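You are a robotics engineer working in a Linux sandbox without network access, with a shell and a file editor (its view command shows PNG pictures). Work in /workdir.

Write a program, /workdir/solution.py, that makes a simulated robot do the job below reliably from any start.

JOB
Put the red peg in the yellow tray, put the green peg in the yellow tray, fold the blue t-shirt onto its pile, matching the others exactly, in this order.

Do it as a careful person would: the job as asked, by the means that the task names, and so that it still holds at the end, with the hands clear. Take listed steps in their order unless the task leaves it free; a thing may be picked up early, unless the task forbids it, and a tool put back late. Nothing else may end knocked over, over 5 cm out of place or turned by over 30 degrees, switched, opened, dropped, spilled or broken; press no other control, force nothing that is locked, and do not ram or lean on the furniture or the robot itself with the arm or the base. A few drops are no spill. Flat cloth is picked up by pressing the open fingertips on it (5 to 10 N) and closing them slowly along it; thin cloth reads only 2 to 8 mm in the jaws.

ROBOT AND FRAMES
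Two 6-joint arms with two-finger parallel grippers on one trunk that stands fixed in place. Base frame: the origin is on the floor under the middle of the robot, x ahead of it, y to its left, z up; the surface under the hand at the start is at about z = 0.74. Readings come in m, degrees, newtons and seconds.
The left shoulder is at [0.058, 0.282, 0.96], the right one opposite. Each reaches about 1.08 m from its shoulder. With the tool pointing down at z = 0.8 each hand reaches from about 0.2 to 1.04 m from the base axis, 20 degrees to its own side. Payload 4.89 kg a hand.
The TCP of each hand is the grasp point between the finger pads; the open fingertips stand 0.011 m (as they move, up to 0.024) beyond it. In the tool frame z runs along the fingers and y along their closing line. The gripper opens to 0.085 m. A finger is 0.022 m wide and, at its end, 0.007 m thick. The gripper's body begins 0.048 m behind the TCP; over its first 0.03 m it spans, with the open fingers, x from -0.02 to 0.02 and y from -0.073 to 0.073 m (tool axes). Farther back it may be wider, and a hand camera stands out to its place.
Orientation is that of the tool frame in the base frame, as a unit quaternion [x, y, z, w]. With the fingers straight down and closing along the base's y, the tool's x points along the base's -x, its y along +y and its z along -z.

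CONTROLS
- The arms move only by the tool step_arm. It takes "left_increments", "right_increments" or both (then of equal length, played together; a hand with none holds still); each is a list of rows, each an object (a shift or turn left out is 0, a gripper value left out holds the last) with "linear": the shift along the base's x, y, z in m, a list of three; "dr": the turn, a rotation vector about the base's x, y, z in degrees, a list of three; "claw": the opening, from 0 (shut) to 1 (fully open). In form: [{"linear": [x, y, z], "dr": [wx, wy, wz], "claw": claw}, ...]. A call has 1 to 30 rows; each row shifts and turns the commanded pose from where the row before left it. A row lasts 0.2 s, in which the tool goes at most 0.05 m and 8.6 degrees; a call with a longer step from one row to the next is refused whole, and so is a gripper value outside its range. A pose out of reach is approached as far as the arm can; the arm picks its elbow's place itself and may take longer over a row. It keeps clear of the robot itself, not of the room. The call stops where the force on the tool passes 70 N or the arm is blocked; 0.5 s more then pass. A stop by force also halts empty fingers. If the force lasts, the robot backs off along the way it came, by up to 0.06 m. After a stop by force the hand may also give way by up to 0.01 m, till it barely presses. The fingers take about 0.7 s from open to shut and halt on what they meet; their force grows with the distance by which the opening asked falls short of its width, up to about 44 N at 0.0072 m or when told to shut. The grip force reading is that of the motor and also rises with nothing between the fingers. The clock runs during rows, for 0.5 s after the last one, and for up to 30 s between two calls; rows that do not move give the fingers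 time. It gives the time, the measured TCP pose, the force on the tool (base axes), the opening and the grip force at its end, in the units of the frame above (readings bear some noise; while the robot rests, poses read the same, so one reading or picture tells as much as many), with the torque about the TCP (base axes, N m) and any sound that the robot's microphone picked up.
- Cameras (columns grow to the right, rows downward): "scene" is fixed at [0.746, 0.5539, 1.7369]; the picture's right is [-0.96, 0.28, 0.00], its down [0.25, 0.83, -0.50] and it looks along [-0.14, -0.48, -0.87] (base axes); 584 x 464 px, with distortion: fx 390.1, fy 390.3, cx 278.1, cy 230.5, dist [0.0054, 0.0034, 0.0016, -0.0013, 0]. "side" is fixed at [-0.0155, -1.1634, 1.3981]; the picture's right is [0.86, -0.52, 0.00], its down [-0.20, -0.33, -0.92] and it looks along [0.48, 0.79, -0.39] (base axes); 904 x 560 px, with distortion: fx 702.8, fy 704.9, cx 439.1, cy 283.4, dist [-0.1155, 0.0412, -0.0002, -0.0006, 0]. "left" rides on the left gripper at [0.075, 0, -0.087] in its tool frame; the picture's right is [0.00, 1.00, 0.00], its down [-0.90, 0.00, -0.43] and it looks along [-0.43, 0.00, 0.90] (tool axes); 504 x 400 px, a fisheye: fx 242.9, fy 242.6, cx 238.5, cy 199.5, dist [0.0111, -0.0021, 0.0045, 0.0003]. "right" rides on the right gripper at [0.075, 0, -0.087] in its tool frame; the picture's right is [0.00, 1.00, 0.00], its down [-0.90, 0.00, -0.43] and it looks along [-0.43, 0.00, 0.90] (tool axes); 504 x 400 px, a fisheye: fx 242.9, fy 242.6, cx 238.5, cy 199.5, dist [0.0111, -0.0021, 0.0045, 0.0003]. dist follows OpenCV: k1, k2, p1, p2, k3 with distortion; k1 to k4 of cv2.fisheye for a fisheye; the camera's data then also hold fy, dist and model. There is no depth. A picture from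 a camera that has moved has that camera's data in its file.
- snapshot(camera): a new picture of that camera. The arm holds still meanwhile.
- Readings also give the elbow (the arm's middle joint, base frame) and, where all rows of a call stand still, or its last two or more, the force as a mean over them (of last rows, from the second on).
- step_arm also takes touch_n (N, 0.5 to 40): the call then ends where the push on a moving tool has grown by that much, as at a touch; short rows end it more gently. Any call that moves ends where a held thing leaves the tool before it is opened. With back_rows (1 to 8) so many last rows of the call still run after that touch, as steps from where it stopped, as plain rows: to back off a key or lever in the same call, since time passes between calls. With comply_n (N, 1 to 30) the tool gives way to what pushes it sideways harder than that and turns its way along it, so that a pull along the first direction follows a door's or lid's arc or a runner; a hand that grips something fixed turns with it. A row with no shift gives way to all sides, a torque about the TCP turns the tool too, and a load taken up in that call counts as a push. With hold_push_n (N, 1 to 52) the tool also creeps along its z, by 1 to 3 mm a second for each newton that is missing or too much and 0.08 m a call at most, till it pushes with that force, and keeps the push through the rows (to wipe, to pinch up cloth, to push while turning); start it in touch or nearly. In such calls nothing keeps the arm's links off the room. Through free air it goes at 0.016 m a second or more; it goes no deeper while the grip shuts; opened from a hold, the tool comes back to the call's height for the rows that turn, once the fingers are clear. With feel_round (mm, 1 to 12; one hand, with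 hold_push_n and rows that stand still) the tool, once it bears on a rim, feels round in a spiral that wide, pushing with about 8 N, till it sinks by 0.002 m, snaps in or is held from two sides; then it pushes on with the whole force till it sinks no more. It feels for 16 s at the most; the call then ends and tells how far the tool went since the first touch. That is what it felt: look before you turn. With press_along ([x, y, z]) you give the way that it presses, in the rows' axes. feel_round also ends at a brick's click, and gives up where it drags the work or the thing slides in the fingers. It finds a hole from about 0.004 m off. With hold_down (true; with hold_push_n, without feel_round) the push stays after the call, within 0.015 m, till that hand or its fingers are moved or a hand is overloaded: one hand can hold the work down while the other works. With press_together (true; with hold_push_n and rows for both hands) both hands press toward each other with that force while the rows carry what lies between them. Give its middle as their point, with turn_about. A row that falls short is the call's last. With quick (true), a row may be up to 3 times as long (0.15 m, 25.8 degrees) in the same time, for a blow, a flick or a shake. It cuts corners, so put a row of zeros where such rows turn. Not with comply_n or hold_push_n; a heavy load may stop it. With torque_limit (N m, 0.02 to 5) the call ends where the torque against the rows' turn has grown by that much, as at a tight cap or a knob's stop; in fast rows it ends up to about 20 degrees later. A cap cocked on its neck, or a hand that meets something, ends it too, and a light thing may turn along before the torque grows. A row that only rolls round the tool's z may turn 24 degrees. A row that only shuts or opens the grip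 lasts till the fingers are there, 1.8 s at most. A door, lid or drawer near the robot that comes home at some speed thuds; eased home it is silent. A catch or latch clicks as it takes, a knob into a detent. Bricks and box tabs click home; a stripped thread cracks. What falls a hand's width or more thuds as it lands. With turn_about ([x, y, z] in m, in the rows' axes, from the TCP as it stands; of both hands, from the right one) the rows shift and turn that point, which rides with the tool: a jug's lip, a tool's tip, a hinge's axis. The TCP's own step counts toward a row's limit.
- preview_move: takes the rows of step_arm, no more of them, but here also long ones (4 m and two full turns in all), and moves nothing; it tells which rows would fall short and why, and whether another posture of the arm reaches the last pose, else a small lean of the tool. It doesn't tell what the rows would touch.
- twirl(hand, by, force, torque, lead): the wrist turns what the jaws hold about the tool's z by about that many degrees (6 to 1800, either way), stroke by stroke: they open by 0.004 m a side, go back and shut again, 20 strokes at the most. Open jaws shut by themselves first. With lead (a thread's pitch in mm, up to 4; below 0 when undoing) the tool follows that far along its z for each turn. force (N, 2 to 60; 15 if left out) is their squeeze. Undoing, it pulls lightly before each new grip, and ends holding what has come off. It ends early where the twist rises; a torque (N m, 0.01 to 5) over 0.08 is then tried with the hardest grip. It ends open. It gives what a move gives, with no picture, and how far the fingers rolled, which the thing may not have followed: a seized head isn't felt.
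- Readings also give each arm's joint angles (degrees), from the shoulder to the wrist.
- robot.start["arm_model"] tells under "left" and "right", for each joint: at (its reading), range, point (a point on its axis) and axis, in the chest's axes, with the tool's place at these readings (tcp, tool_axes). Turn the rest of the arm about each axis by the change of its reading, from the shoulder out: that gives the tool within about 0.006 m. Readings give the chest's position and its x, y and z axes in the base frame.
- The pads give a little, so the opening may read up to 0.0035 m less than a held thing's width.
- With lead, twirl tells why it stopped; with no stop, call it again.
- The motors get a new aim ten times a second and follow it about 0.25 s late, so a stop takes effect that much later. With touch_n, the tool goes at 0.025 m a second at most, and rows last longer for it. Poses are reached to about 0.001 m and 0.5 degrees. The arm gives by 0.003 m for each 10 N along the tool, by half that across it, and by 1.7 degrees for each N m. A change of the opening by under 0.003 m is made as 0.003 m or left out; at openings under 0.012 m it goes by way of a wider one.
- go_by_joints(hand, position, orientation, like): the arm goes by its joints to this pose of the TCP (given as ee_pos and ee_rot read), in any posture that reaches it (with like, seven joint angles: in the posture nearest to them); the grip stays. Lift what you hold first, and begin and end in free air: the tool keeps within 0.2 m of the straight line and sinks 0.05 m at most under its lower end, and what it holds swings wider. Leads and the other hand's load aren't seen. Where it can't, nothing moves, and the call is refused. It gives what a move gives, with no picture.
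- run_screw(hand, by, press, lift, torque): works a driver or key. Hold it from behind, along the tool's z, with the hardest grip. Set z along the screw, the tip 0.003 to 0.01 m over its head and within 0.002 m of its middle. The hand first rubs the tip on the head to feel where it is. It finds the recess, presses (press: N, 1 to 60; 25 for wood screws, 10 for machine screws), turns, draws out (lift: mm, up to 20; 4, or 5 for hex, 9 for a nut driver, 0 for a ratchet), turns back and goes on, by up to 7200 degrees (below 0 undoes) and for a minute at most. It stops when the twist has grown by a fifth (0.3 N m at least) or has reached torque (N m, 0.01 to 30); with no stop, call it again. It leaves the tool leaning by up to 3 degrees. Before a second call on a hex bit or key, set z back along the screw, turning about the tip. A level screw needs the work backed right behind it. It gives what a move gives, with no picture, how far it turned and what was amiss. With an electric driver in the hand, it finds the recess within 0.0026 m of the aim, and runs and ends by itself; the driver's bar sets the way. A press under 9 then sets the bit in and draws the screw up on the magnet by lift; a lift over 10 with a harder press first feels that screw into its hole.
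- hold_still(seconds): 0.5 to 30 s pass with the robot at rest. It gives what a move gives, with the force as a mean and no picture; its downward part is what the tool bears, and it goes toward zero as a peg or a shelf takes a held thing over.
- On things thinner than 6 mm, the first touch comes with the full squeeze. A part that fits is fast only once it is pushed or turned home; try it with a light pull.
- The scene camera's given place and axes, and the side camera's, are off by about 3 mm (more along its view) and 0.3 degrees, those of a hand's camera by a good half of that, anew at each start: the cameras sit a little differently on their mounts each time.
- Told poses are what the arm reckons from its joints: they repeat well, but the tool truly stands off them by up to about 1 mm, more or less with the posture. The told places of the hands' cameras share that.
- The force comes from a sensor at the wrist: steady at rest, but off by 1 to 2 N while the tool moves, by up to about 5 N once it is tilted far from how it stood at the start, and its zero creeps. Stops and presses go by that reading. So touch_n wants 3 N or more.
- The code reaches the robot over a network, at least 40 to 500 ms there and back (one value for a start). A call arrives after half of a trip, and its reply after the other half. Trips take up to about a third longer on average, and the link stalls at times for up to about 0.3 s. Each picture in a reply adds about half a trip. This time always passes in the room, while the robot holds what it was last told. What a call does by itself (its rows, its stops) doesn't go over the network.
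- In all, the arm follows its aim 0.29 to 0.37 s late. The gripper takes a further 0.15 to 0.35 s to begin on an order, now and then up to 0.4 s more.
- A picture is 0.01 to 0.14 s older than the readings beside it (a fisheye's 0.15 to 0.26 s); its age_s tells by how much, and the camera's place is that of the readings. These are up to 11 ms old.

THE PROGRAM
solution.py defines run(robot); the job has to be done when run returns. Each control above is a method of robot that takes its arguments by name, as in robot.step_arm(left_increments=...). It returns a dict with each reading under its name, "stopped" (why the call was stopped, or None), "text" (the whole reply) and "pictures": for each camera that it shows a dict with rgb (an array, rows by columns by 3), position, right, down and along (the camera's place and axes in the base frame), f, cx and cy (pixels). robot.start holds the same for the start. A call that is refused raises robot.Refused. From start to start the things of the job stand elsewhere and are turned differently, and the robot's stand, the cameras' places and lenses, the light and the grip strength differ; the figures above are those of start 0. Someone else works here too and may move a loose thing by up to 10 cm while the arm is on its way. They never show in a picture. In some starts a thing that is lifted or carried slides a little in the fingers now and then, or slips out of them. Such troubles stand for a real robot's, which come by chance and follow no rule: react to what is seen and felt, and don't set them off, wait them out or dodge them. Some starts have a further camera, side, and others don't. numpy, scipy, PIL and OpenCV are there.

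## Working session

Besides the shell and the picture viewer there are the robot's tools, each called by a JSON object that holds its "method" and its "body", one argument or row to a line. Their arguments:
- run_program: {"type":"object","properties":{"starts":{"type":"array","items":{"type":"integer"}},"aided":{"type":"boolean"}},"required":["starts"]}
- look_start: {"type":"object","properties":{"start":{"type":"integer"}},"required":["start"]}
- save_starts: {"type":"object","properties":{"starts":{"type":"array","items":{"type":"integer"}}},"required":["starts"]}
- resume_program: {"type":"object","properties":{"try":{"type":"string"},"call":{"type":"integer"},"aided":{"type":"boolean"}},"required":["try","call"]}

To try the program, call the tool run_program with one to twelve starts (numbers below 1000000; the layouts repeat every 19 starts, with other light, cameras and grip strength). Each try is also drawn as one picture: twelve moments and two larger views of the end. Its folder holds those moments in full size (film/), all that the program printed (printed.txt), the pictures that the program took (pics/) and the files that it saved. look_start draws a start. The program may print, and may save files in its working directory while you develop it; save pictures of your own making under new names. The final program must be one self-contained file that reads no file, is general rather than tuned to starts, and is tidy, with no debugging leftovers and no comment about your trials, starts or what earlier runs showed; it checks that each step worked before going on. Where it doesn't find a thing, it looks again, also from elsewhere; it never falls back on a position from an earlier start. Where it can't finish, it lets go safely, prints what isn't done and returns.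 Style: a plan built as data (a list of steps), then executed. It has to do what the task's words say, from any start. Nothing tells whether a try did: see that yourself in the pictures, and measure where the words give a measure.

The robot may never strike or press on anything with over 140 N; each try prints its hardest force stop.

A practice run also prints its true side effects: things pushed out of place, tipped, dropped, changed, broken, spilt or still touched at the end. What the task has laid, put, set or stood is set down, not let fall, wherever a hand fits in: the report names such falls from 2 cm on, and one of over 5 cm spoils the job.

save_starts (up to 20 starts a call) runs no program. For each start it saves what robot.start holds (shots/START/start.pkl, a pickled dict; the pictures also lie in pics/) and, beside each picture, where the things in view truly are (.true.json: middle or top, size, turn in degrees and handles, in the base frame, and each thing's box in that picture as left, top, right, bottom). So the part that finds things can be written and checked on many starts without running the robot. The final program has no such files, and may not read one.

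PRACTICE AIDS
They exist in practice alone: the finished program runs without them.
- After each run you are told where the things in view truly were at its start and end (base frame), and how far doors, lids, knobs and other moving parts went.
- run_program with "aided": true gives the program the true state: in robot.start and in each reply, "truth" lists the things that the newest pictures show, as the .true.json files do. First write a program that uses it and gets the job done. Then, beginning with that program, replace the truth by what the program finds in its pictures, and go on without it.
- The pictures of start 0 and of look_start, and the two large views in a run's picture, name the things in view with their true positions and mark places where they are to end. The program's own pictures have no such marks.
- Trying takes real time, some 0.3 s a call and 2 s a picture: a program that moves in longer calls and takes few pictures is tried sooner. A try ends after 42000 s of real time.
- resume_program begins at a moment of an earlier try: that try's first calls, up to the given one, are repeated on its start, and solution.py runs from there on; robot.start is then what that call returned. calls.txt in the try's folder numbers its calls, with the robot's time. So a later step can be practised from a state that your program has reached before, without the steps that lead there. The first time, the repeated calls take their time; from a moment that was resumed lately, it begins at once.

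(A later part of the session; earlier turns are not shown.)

View /tmp/a.png

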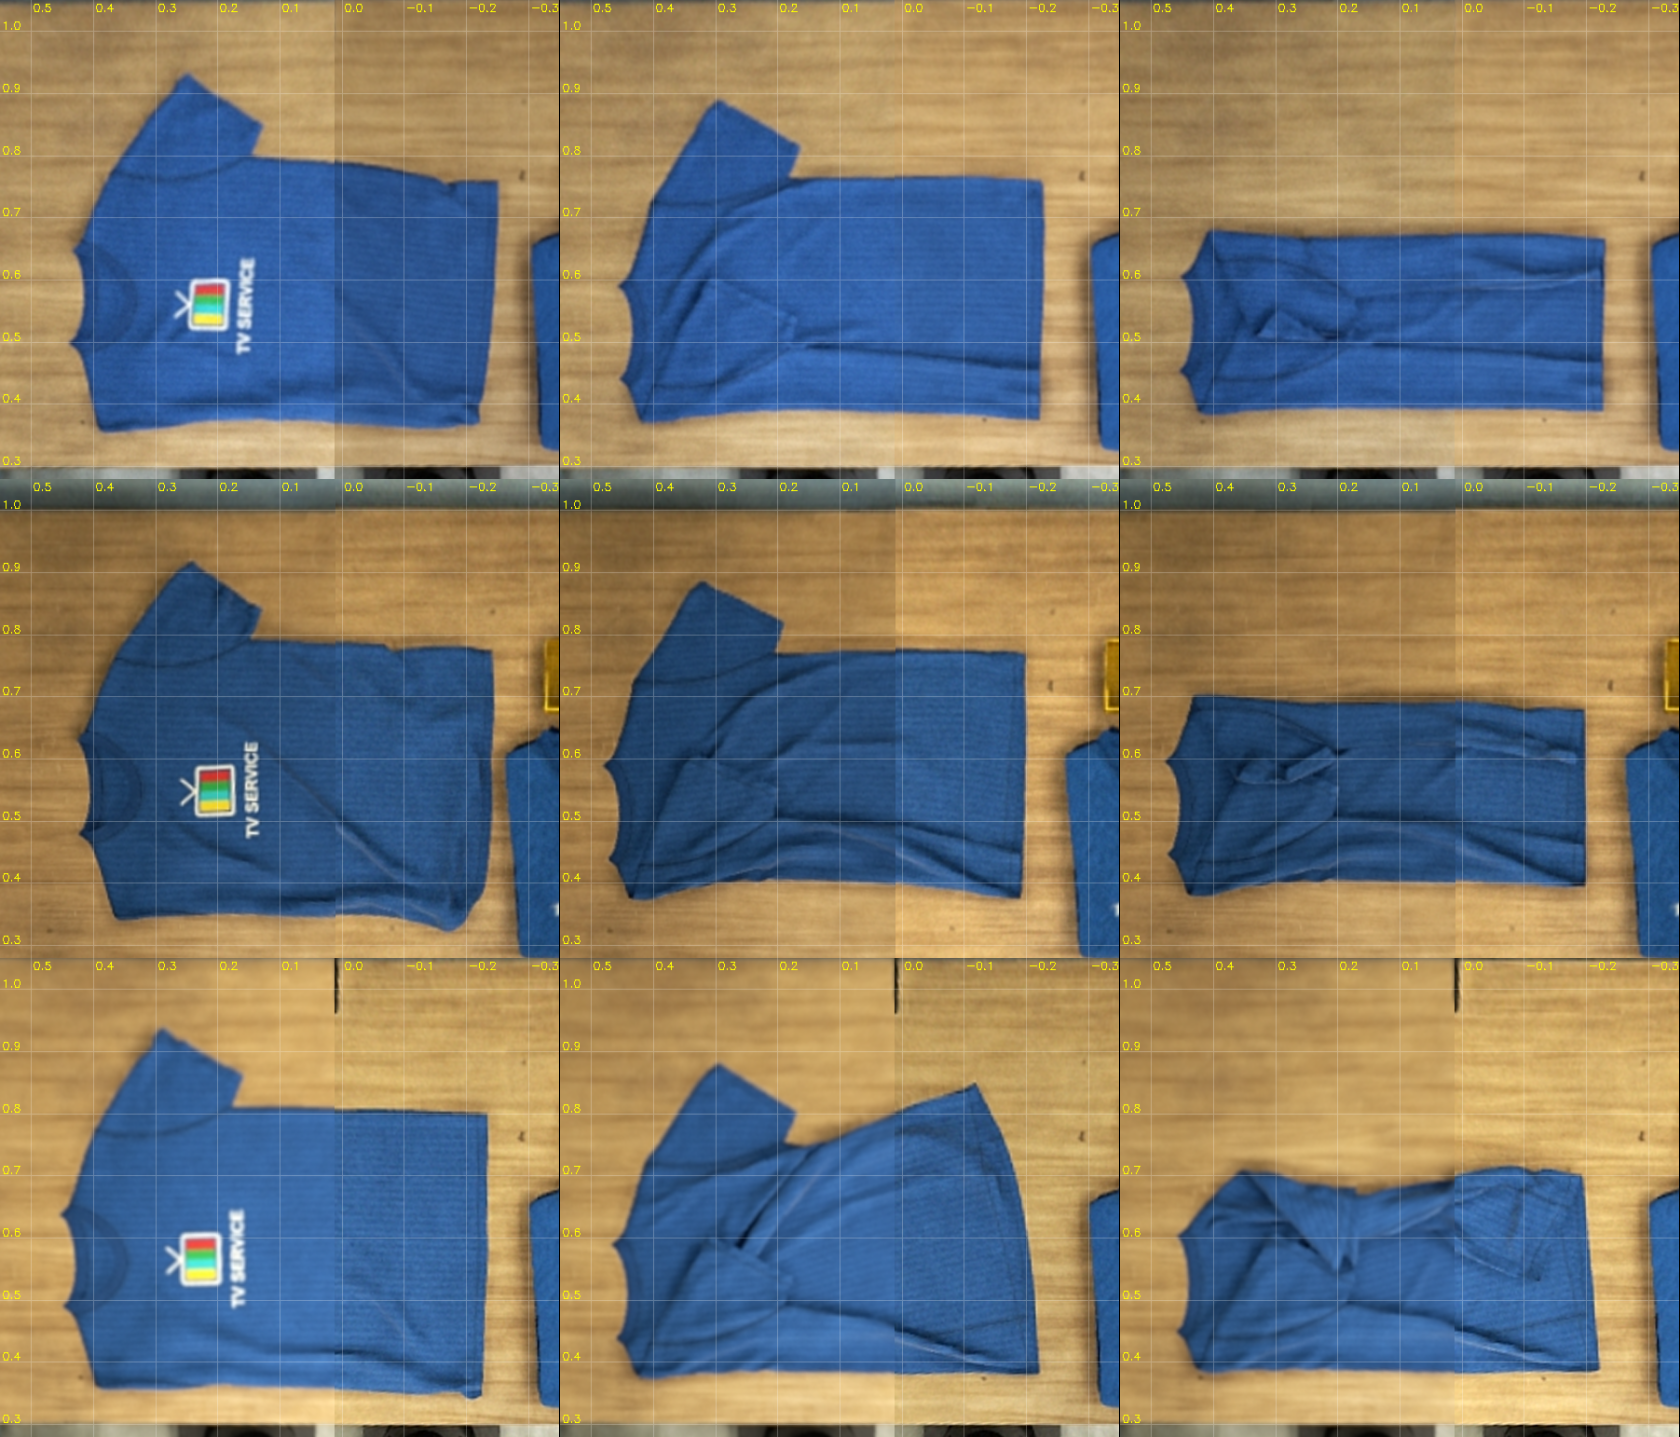

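View /tmp/b.png

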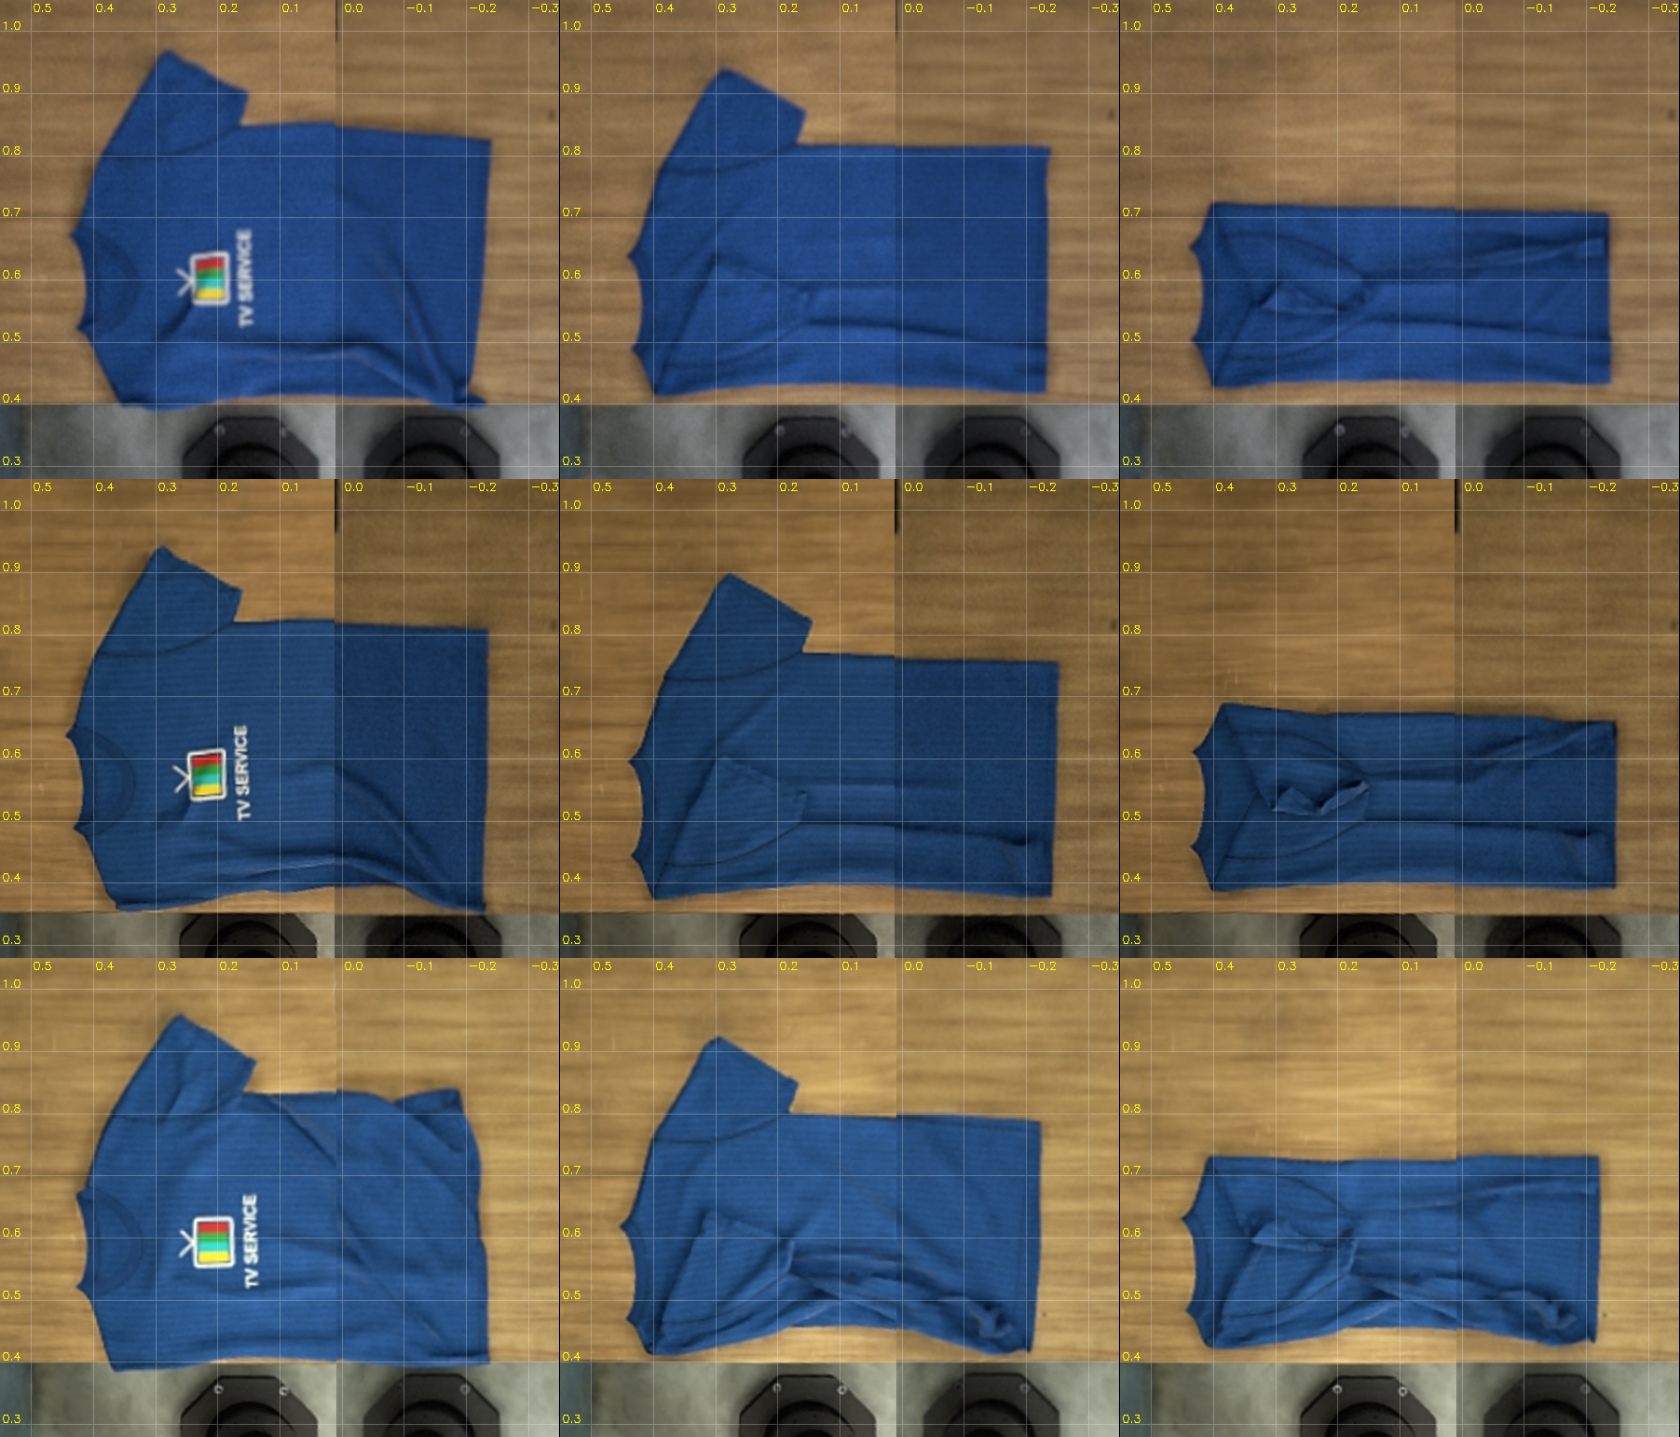

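```bash
cd /workdir && ls runs runs/017_start0; sed -n '105,112p' runs/017_start0/calls.txt | cut -c1-400; grep -l hold_push dev/*.py; for d in runs/004_start* runs/005_start0 runs/006_start0; do ls $d | head -8; grep -v '^     T ' $d/log.txt 2>/dev/null | head -20 | cut -c1-220; done | head -70
```

```text
runs:
002_start0
003_start1
003_start14
003_start17
003_start18
003_start2
003_start3
003_start4
003_start5
003_start6
003_start7
003_start8
003_start9
004_start0
004_start12
004_start14
004_start4
004_start7
004_start9
005_start0
005_start12
005_start14
005_start4
005_start7
005_start9
006_start1
007_start2
008_start0
008_start1
008_start14
008_start4
008_start6
008_start7
009_start0
009_start1
009_start14
009_start4
009_start6
009_start7
010_start0
010_start1
010_start12
010_start3
010_start4
010_start7
011_start0
011_start1
011_start13
011_start14
011_start4
011_start5
012_start0
012_start1
012_start13
012_start14
012_start4
012_start5
013_start10
013_start11
013_start14
013_start2
013_start8
013_start9
014_start14
015_start0
015_start1
015_start10
015_start16
015_start17
015_start4
016_start0
016_start1
016_start16
016_start17
016_start4
016_start9
017_start0
017_start1
017_start16
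017_start17
017_start4
017_start9

runs/017_start0:
calls.txt
film
film.png
log.txt
pics
printed.txt
solution.py
105 200.5 s snapshot
106 200.6 s snapshot
107 200.8 s snapshot
108 205.6 s step_arm
109 206.9 s step_arm
110 207.0 s snapshot
111 207.2 s snapshot
112 214.0 s step_arm
dev/e1.py
dev/e3.py
dev/e3_full.py
calls.txt
film.png
log.txt
printed.txt
solution.py
[above] t=2.2 wall=7.7 stop=None pics=[]
     l [0.6306, 0.203, 0.8205] F [0.0, -0.5, 0.4] w 0.0396 ff 0.1
     r [0.7312, -0.1422, 0.8203] F [-0.2, 0.7, 0.1] w 0.04 ff 0.1
calls.txt
film.png
log.txt
printed.txt
solution.py
[above] t=2.7 wall=24.1 stop=None pics=[]
     l [0.6002, 0.1681, 0.8193] F [-0.3, -0.2, 0.5] w 0.04 ff 0.2
     r [0.6418, -0.1883, 0.82] F [0.5, 0.3, 0.5] w 0.0403 ff 0.0
calls.txt
film.png
log.txt
printed.txt
solution.py
[above] t=2.5 wall=12.5 stop=None pics=[]
     l [0.7503, 0.0184, 0.8205] F [-0.1, 0.1, 0.3] w 0.0405 ff 0.0
     r [0.7726, -0.3815, 0.8199] F [-0.4, -0.1, -0.1] w 0.0405 ff 0.0
calls.txt
film.png
log.txt
printed.txt
solution.py
[above] t=2.5 wall=9.3 stop=None pics=[]
     l [0.7384, 0.1367, 0.8195] F [0.3, 0.8, 0.2] w 0.0404 ff 0.0
     r [0.669, -0.2298, 0.9509] F [0.0, 0.1, -0.2] w 0.0304 ff 0.0
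[down] t=4.0 wall=48.5 stop=None pics=[]
     l [0.7386, 0.1367, 0.7645] F [-1.0, -0.2, 5.9] w 0.0408 ff 0.8
     r [0.669, -0.23, 0.9506] F [-0.2, -0.1, -0.3] w 0.0304 ff 0.1
[shut] t=7.2 wall=253.5 stop=None pics=[]
     l [0.7386, 0.1368, 0.7664] F [-0.5, -0.8, 6.8] w 0.0032 ff 38.1
     r [0.669, -0.2299, 0.9506] F [-0.2, -0.4, -0.3] w 0.0304 ff 0.1
[aside] t=8.1 wall=50.0 stop=None pics=[]
     l [0.738, 0.1573, 0.781] F [-0.5, -0.7, -0.5] w 0.0032 ff 37.6
     r [0.6691, -0.2301, 0.9504] F [0.0, 0.0, -0.4] w 0.0304 ff 0.0
[above] t=10.0 wall=64.7 stop=None pics=[]
     l [0.7381, 0.1568, 0.7808] F [0.1, -0.9, -0.2] w 0.0032 ff 37.0
     r [0.6696, -0.0298, 0.8299] F [0.0, -0.2, 0.0] w 0.0304 ff 0.1
calls.txt
film.png
log.txt
printed.txt
solution.py
[above] t=3.9 wall=31.2 stop=None pics=[]
     l [0.6491, 0.0678, 0.8206] F [0.3, 0.0, -0.1] w 0.0397 ff 0.1
     r [0.6912, -0.2885, 0.8198] F [0.1, 0.1, -0.4] w 0.0399 ff 0.1
calls.txt
film.png
log.txt
printed.txt
solution.py
[above] t=2.3 wall=8.6 stop=None pics=[]
     l [0.5286, 0.2522, 0.8206] F [-0.5, 0.3, 0.0] w 0.04 ff 0.0
     r [0.6815, -0.2239, 0.8205] F [0.0, -0.4, 0.2] w 0.04 ff 0.0
calls.txt
film.png
log.txt
printed.txt
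solution.py
[above] t=2.2 wall=6.4 stop=None pics=[]
     l [0.6306, 0.2039, 0.8199] F [-0.4, 0.1, 0.2] w 0.0396 ff 0.1
     r [0.7312, -0.1417, 0.8208] F [0.2, 0.3, -0.1] w 0.04 ff 0.1
   snap ('left', 'right')
[down] t=4.1 wall=45.3 stop=None pics=[]ls: cannot access 'runs/006_start0': No such file or directory
```

```bash
cd /workdir; ls dev runs; wc -l dev/*.py
```

```text
dev:
air.sh
build.sh
dry.py
e1.py
e10.py
e11.py
e2.py
e3.py
e3_full.py
e4.py
e5.py
e6.py
e7.py
e8.py
e9.py
e_pegs.py
geo.py
kin.py
lib0.py
montage0.py
p0_dev.py
p1_base.py
p2_see.py
p2b_shape.py
p3_pegs.py
p4_shirt.py
p4_shirt_010.txt
p4_shirt_011.txt
p4_shirt_012.txt
p4_shirt_013.txt
p4_shirt_015.txt
sheet.py
stages.py
t1.py
t2.py
v1.py
v2.py
vv.py

runs:
002_start0
003_start1
003_start14
003_start17
003_start18
003_start2
003_start3
003_start4
003_start5
003_start6
003_start7
003_start8
003_start9
004_start0
004_start12
004_start14
004_start4
004_start7
004_start9
005_start0
005_start12
005_start14
005_start4
005_start7
005_start9
006_start1
007_start2
008_start0
008_start1
008_start14
008_start4
008_start6
008_start7
009_start0
009_start1
009_start14
009_start4
009_start6
009_start7
010_start0
010_start1
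010_start12
010_start3
010_start4
010_start7
011_start0
011_start1
011_start13
011_start14
011_start4
011_start5
012_start0
012_start1
012_start13
012_start14
012_start4
012_start5
013_start10
013_start11
013_start14
013_start2
013_start8
013_start9
014_start14
015_start0
015_start1
015_start10
015_start16
015_start17
015_start4
016_start0
016_start1
016_start16
016_start17
016_start4
016_start9
017_start0
017_start1
017_start16
017_start17
017_start4
017_start9
    63 dev/dry.py
    26 dev/e1.py
    22 dev/e10.py
    25 dev/e11.py
     8 dev/e2.py
    88 dev/e3.py
   179 dev/e3_full.py
   161 dev/e4.py
    23 dev/e5.py
    18 dev/e6.py
    20 dev/e7.py
    26 dev/e8.py
    13 dev/e9.py
     7 dev/e_pegs.py
    33 dev/geo.py
    29 dev/kin.py
    62 dev/lib0.py
    16 dev/montage0.py
    25 dev/p0_dev.py
   167 dev/p1_base.py
   147 dev/p2_see.py
    77 dev/p2b_shape.py
   230 dev/p3_pegs.py
   429 dev/p4_shirt.py
    14 dev/sheet.py
    20 dev/stages.py
    13 dev/t1.py
    17 dev/t2.py
     4 dev/v1.py
     8 dev/v2.py
    35 dev/vv.py
  2005 total
```

```bash
cd /workdir; cat dev/p0_dev.py dev/p1_base.py
```

```text
import time, sys
DEV = {'truth': [], 'n': 0}
def log(*a):
    with open('log.txt', 'a') as f: print(*a, file=f)
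def log_truth(r):
    if r.get('truth'): DEV['truth'] = r['truth']
    for th in r.get('truth') or []:
        if th.get('name') == 'blue t-shirt' and DEV.get('T') != th:
            DEV['T'] = th; log('     T', th['own_corners'], th['neck'], th['lies_open'], th['top_z'], th['corners'], {k: v for k, v in th.items() if k not in ('name', 'centre', 'corners', 'top_z', 'own_corners', 'lies_open', 'neck', 'box')} or '')
def log_call(l, wall, n):
    DEV['n'] += 1; f = sys._getframe(2); names = []
    while f and f.f_code.co_name != 'run' and len(names) < 3:
        if f.f_code.co_name not in ('go', 'move'): names.append(f.f_code.co_name)
        f = f.f_back
    DEV['last'] = '<'.join(names)
    log(f"{DEV['n']} [{DEV['last']}] t={l['t']:.1f} rows={n} wall={time.time()-wall:.0f} stop={l['stopped']}", *[f"| {h[0]} {np.round(l[h + '_ee_pos'], 3).tolist()} Fz {l[h + '_ft_force'][2]} w {l[h + '_grip_width']} ff {l[h + '_finger_force']}" for h in ('left', 'right')])
    log_truth(l)
def log_snap(r, c):
    DEV['n'] += 1; log(DEV['n'], 'snap', c); log_truth(r)
def peek(job, *cams):
    for c in cams or ('scene', 'side'):
        if c in job.arms.robot.start['pictures']: job.arms.picture(c)
def note(f):
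    try: log(*f())
    except Exception as e: log('   note failed', repr(e))
"""Put two pegs in a tray, then fold a t-shirt onto its pile.

Lengths are in metres and angles in degrees, all in the base frame. A heading
is an angle about the vertical, counted from the x axis.
"""
from collections import namedtuple

import cv2
import numpy as np
from scipy.ndimage import map_coordinates
from scipy.optimize import minimize
from scipy.spatial.transform import Rotation
from scipy.stats import theilslopes

HANDS = ("left", "right")
TABLE = 0.74
TIPS = 0.024  # how far the nearly shut fingertips stand beyond the TCP
OPENING = 0.085
MOST_LEAN = 76.0
ROW_SHIFT, ROW_TURN, CALL_ROWS = 0.049, 8.5, 30


class Unfinished(Exception):
    """A step could not be completed."""


# ---------------------------------------------------------------- geometry

def way(heading):
    return np.array([np.cos(np.radians(heading)), np.sin(np.radians(heading))])


def heading_of(vector):
    return float(np.degrees(np.arctan2(vector[1], vector[0])))


def wrap(angle, period=360.0):
    return (angle + period / 2) % period - period / 2


def at(point, z):
    return np.array([point[0], point[1], z])


def length(vector):
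    return float(np.linalg.norm(vector))


class Frame:
    """Level axes at a point: the first along a heading, the second to its left."""

    def __init__(self, origin, heading):
        self.origin, self.heading = np.array(origin[:2], float), heading
        self.axes = np.array([way(heading), way(heading + 90)])

    def point(self, along, left=0.0):
        return self.origin + np.array([along, left]) @ self.axes

    def local(self, points):
        return (np.asarray(points) - self.origin) @ self.axes.T


def tool(yaw=0.0, lean=0.0, toward=0.0):
    """Fingers down and closing across the heading yaw, their tips leaned toward a heading."""
    tilt = Rotation.from_rotvec(np.radians(lean) * np.append(way(toward - 90), 0))
    return tilt * Rotation.from_euler("z", yaw, degrees=True) * Rotation.from_quat([0, 1, 0, 0])


def arm_base(hand):
    return np.array([0.06, 0.42 if hand == "left" else -0.42, 0.96])


def reaches(hand, pos, rot, spare=0.022):
    """Whether upper arm and forearm span the way to this tool pose with this much to spare."""
    fingers = rot.apply([0, 0, 1])
    wrist = pos - 0.242 * fingers - arm_base(hand)
    swing = np.degrees(np.arcsin(min(0.134 / length(wrist[:2]), 1)))
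    plane = heading_of(wrist) + (swing if hand == "left" else -swing)
    link = np.cross(fingers, np.append(way(plane + 90), 0))
    forearm_end = wrist - 0.1 * link / length(link)
    return np.hypot(forearm_end[:2] @ way(plane), forearm_end[2]) <= 0.817 - spare


def longest_lean(hand, pos):
    """The lean, and the heading of it, with which the hand reaches farthest toward pos."""
    offset = pos - arm_base(hand)
    return min(70 + heading_of((length(offset[:2]), offset[2])), MOST_LEAN), heading_of(offset)


def leaned(hand, pos, yaw, lean=0.0, toward=0.0, spare=0.022, beyond=0.0):
    """The given tool orientation, leaned outward as far as the arm needs to bring a point this far
    beyond the TCP to pos, or None."""
    most, outward = longest_lean(hand, pos)
    for share in np.linspace(0, 1, 39):
        total = (1 - share) * lean * way(toward) + share * most * way(outward)
        rot = tool(yaw, length(total), heading_of(total))
        if reaches(hand, pos - beyond * rot.apply([0, 0, 1]), rot, spare):
            return rot
    return None


# ---------------------------------------------------------------- motion

Aim = namedtuple("Aim", "pos rot claw", defaults=(None, None, None))


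def claw(width):
    return min(width / OPENING, 1.0)


class Arms:
    """Moves the hands through aims and keeps track of their commanded poses."""

    def __init__(self, robot):
        self.robot = robot
        self.reading = robot.start
        self.pos, self.rot = {}, {}
        self.take_readings()

    def take_readings(self):
        for hand in HANDS:
            self.pos[hand] = np.array(self.reading[hand + "_ee_pos"])
            self.rot[hand] = Rotation.from_quat(self.reading[hand + "_ee_rot"])

    def width(self, hand):
        return self.reading[hand + "_grip_width"]

    def move(self, paths, step=ROW_SHIFT, **options):
        """Take the hands through their lists of aims, in step. True if they arrived."""
        rows = {hand: [] for hand in paths}
        pos, rot = dict(self.pos), dict(self.rot)
        for aims in zip(*paths.values()):
            legs = {}
            for hand, aim in zip(paths, aims):
                shift = np.zeros(3) if aim.pos is None else aim.pos - pos[hand]
                turn = Rotation.identity() if aim.rot is None else aim.rot * rot[hand].inv()
                pos[hand], rot[hand] = pos[hand] + shift, turn * rot[hand]
                legs[hand] = shift, turn.as_rotvec(degrees=True), aim.claw
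            count = max(1, *(int(np.ceil(max(length(shift) / step, length(turn) / ROW_TURN)))
                             for shift, turn, _ in legs.values()))
            for hand, (shift, turn, opening) in legs.items():
                row = {"linear": (shift / count).tolist(), "dr": (turn / count).tolist()}
                rows[hand] += [row if opening is None else {**row, "claw": opening}] * count
        for first in range(0, len(next(iter(rows.values()))), CALL_ROWS):
            wall = time.time()  # dev
            self.reading = self.robot.step_arm(
                **{hand + "_increments": rows[hand][first:first + CALL_ROWS] for hand in paths}, **options)
            log_call(self.reading, wall, len(rows[hand]))  # dev
            if self.reading["stopped"]:
                break
        self.missed = max(length(pos[hand] - self.reading[hand + "_ee_pos"]) for hand in paths)
        if self.reading["stopped"] or self.missed > 0.012:
            log("   SHORT", round(self.missed, 3), " / ".join(l for l in self.reading["text"].splitlines() if "short" in l or "joints allow" in l or "reach" in l)[:400])  # dev
            self.take_readings()
            return False
        self.pos, self.rot = pos, rot
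        return True

    def go(self, hand, *aims, **options):
        return self.move({hand: aims}, **options)

    def picture(self, camera):
        reply = self.robot.snapshot(camera=camera)
        log_snap(reply, camera)  # dev
        return reply["pictures"][camera]
```

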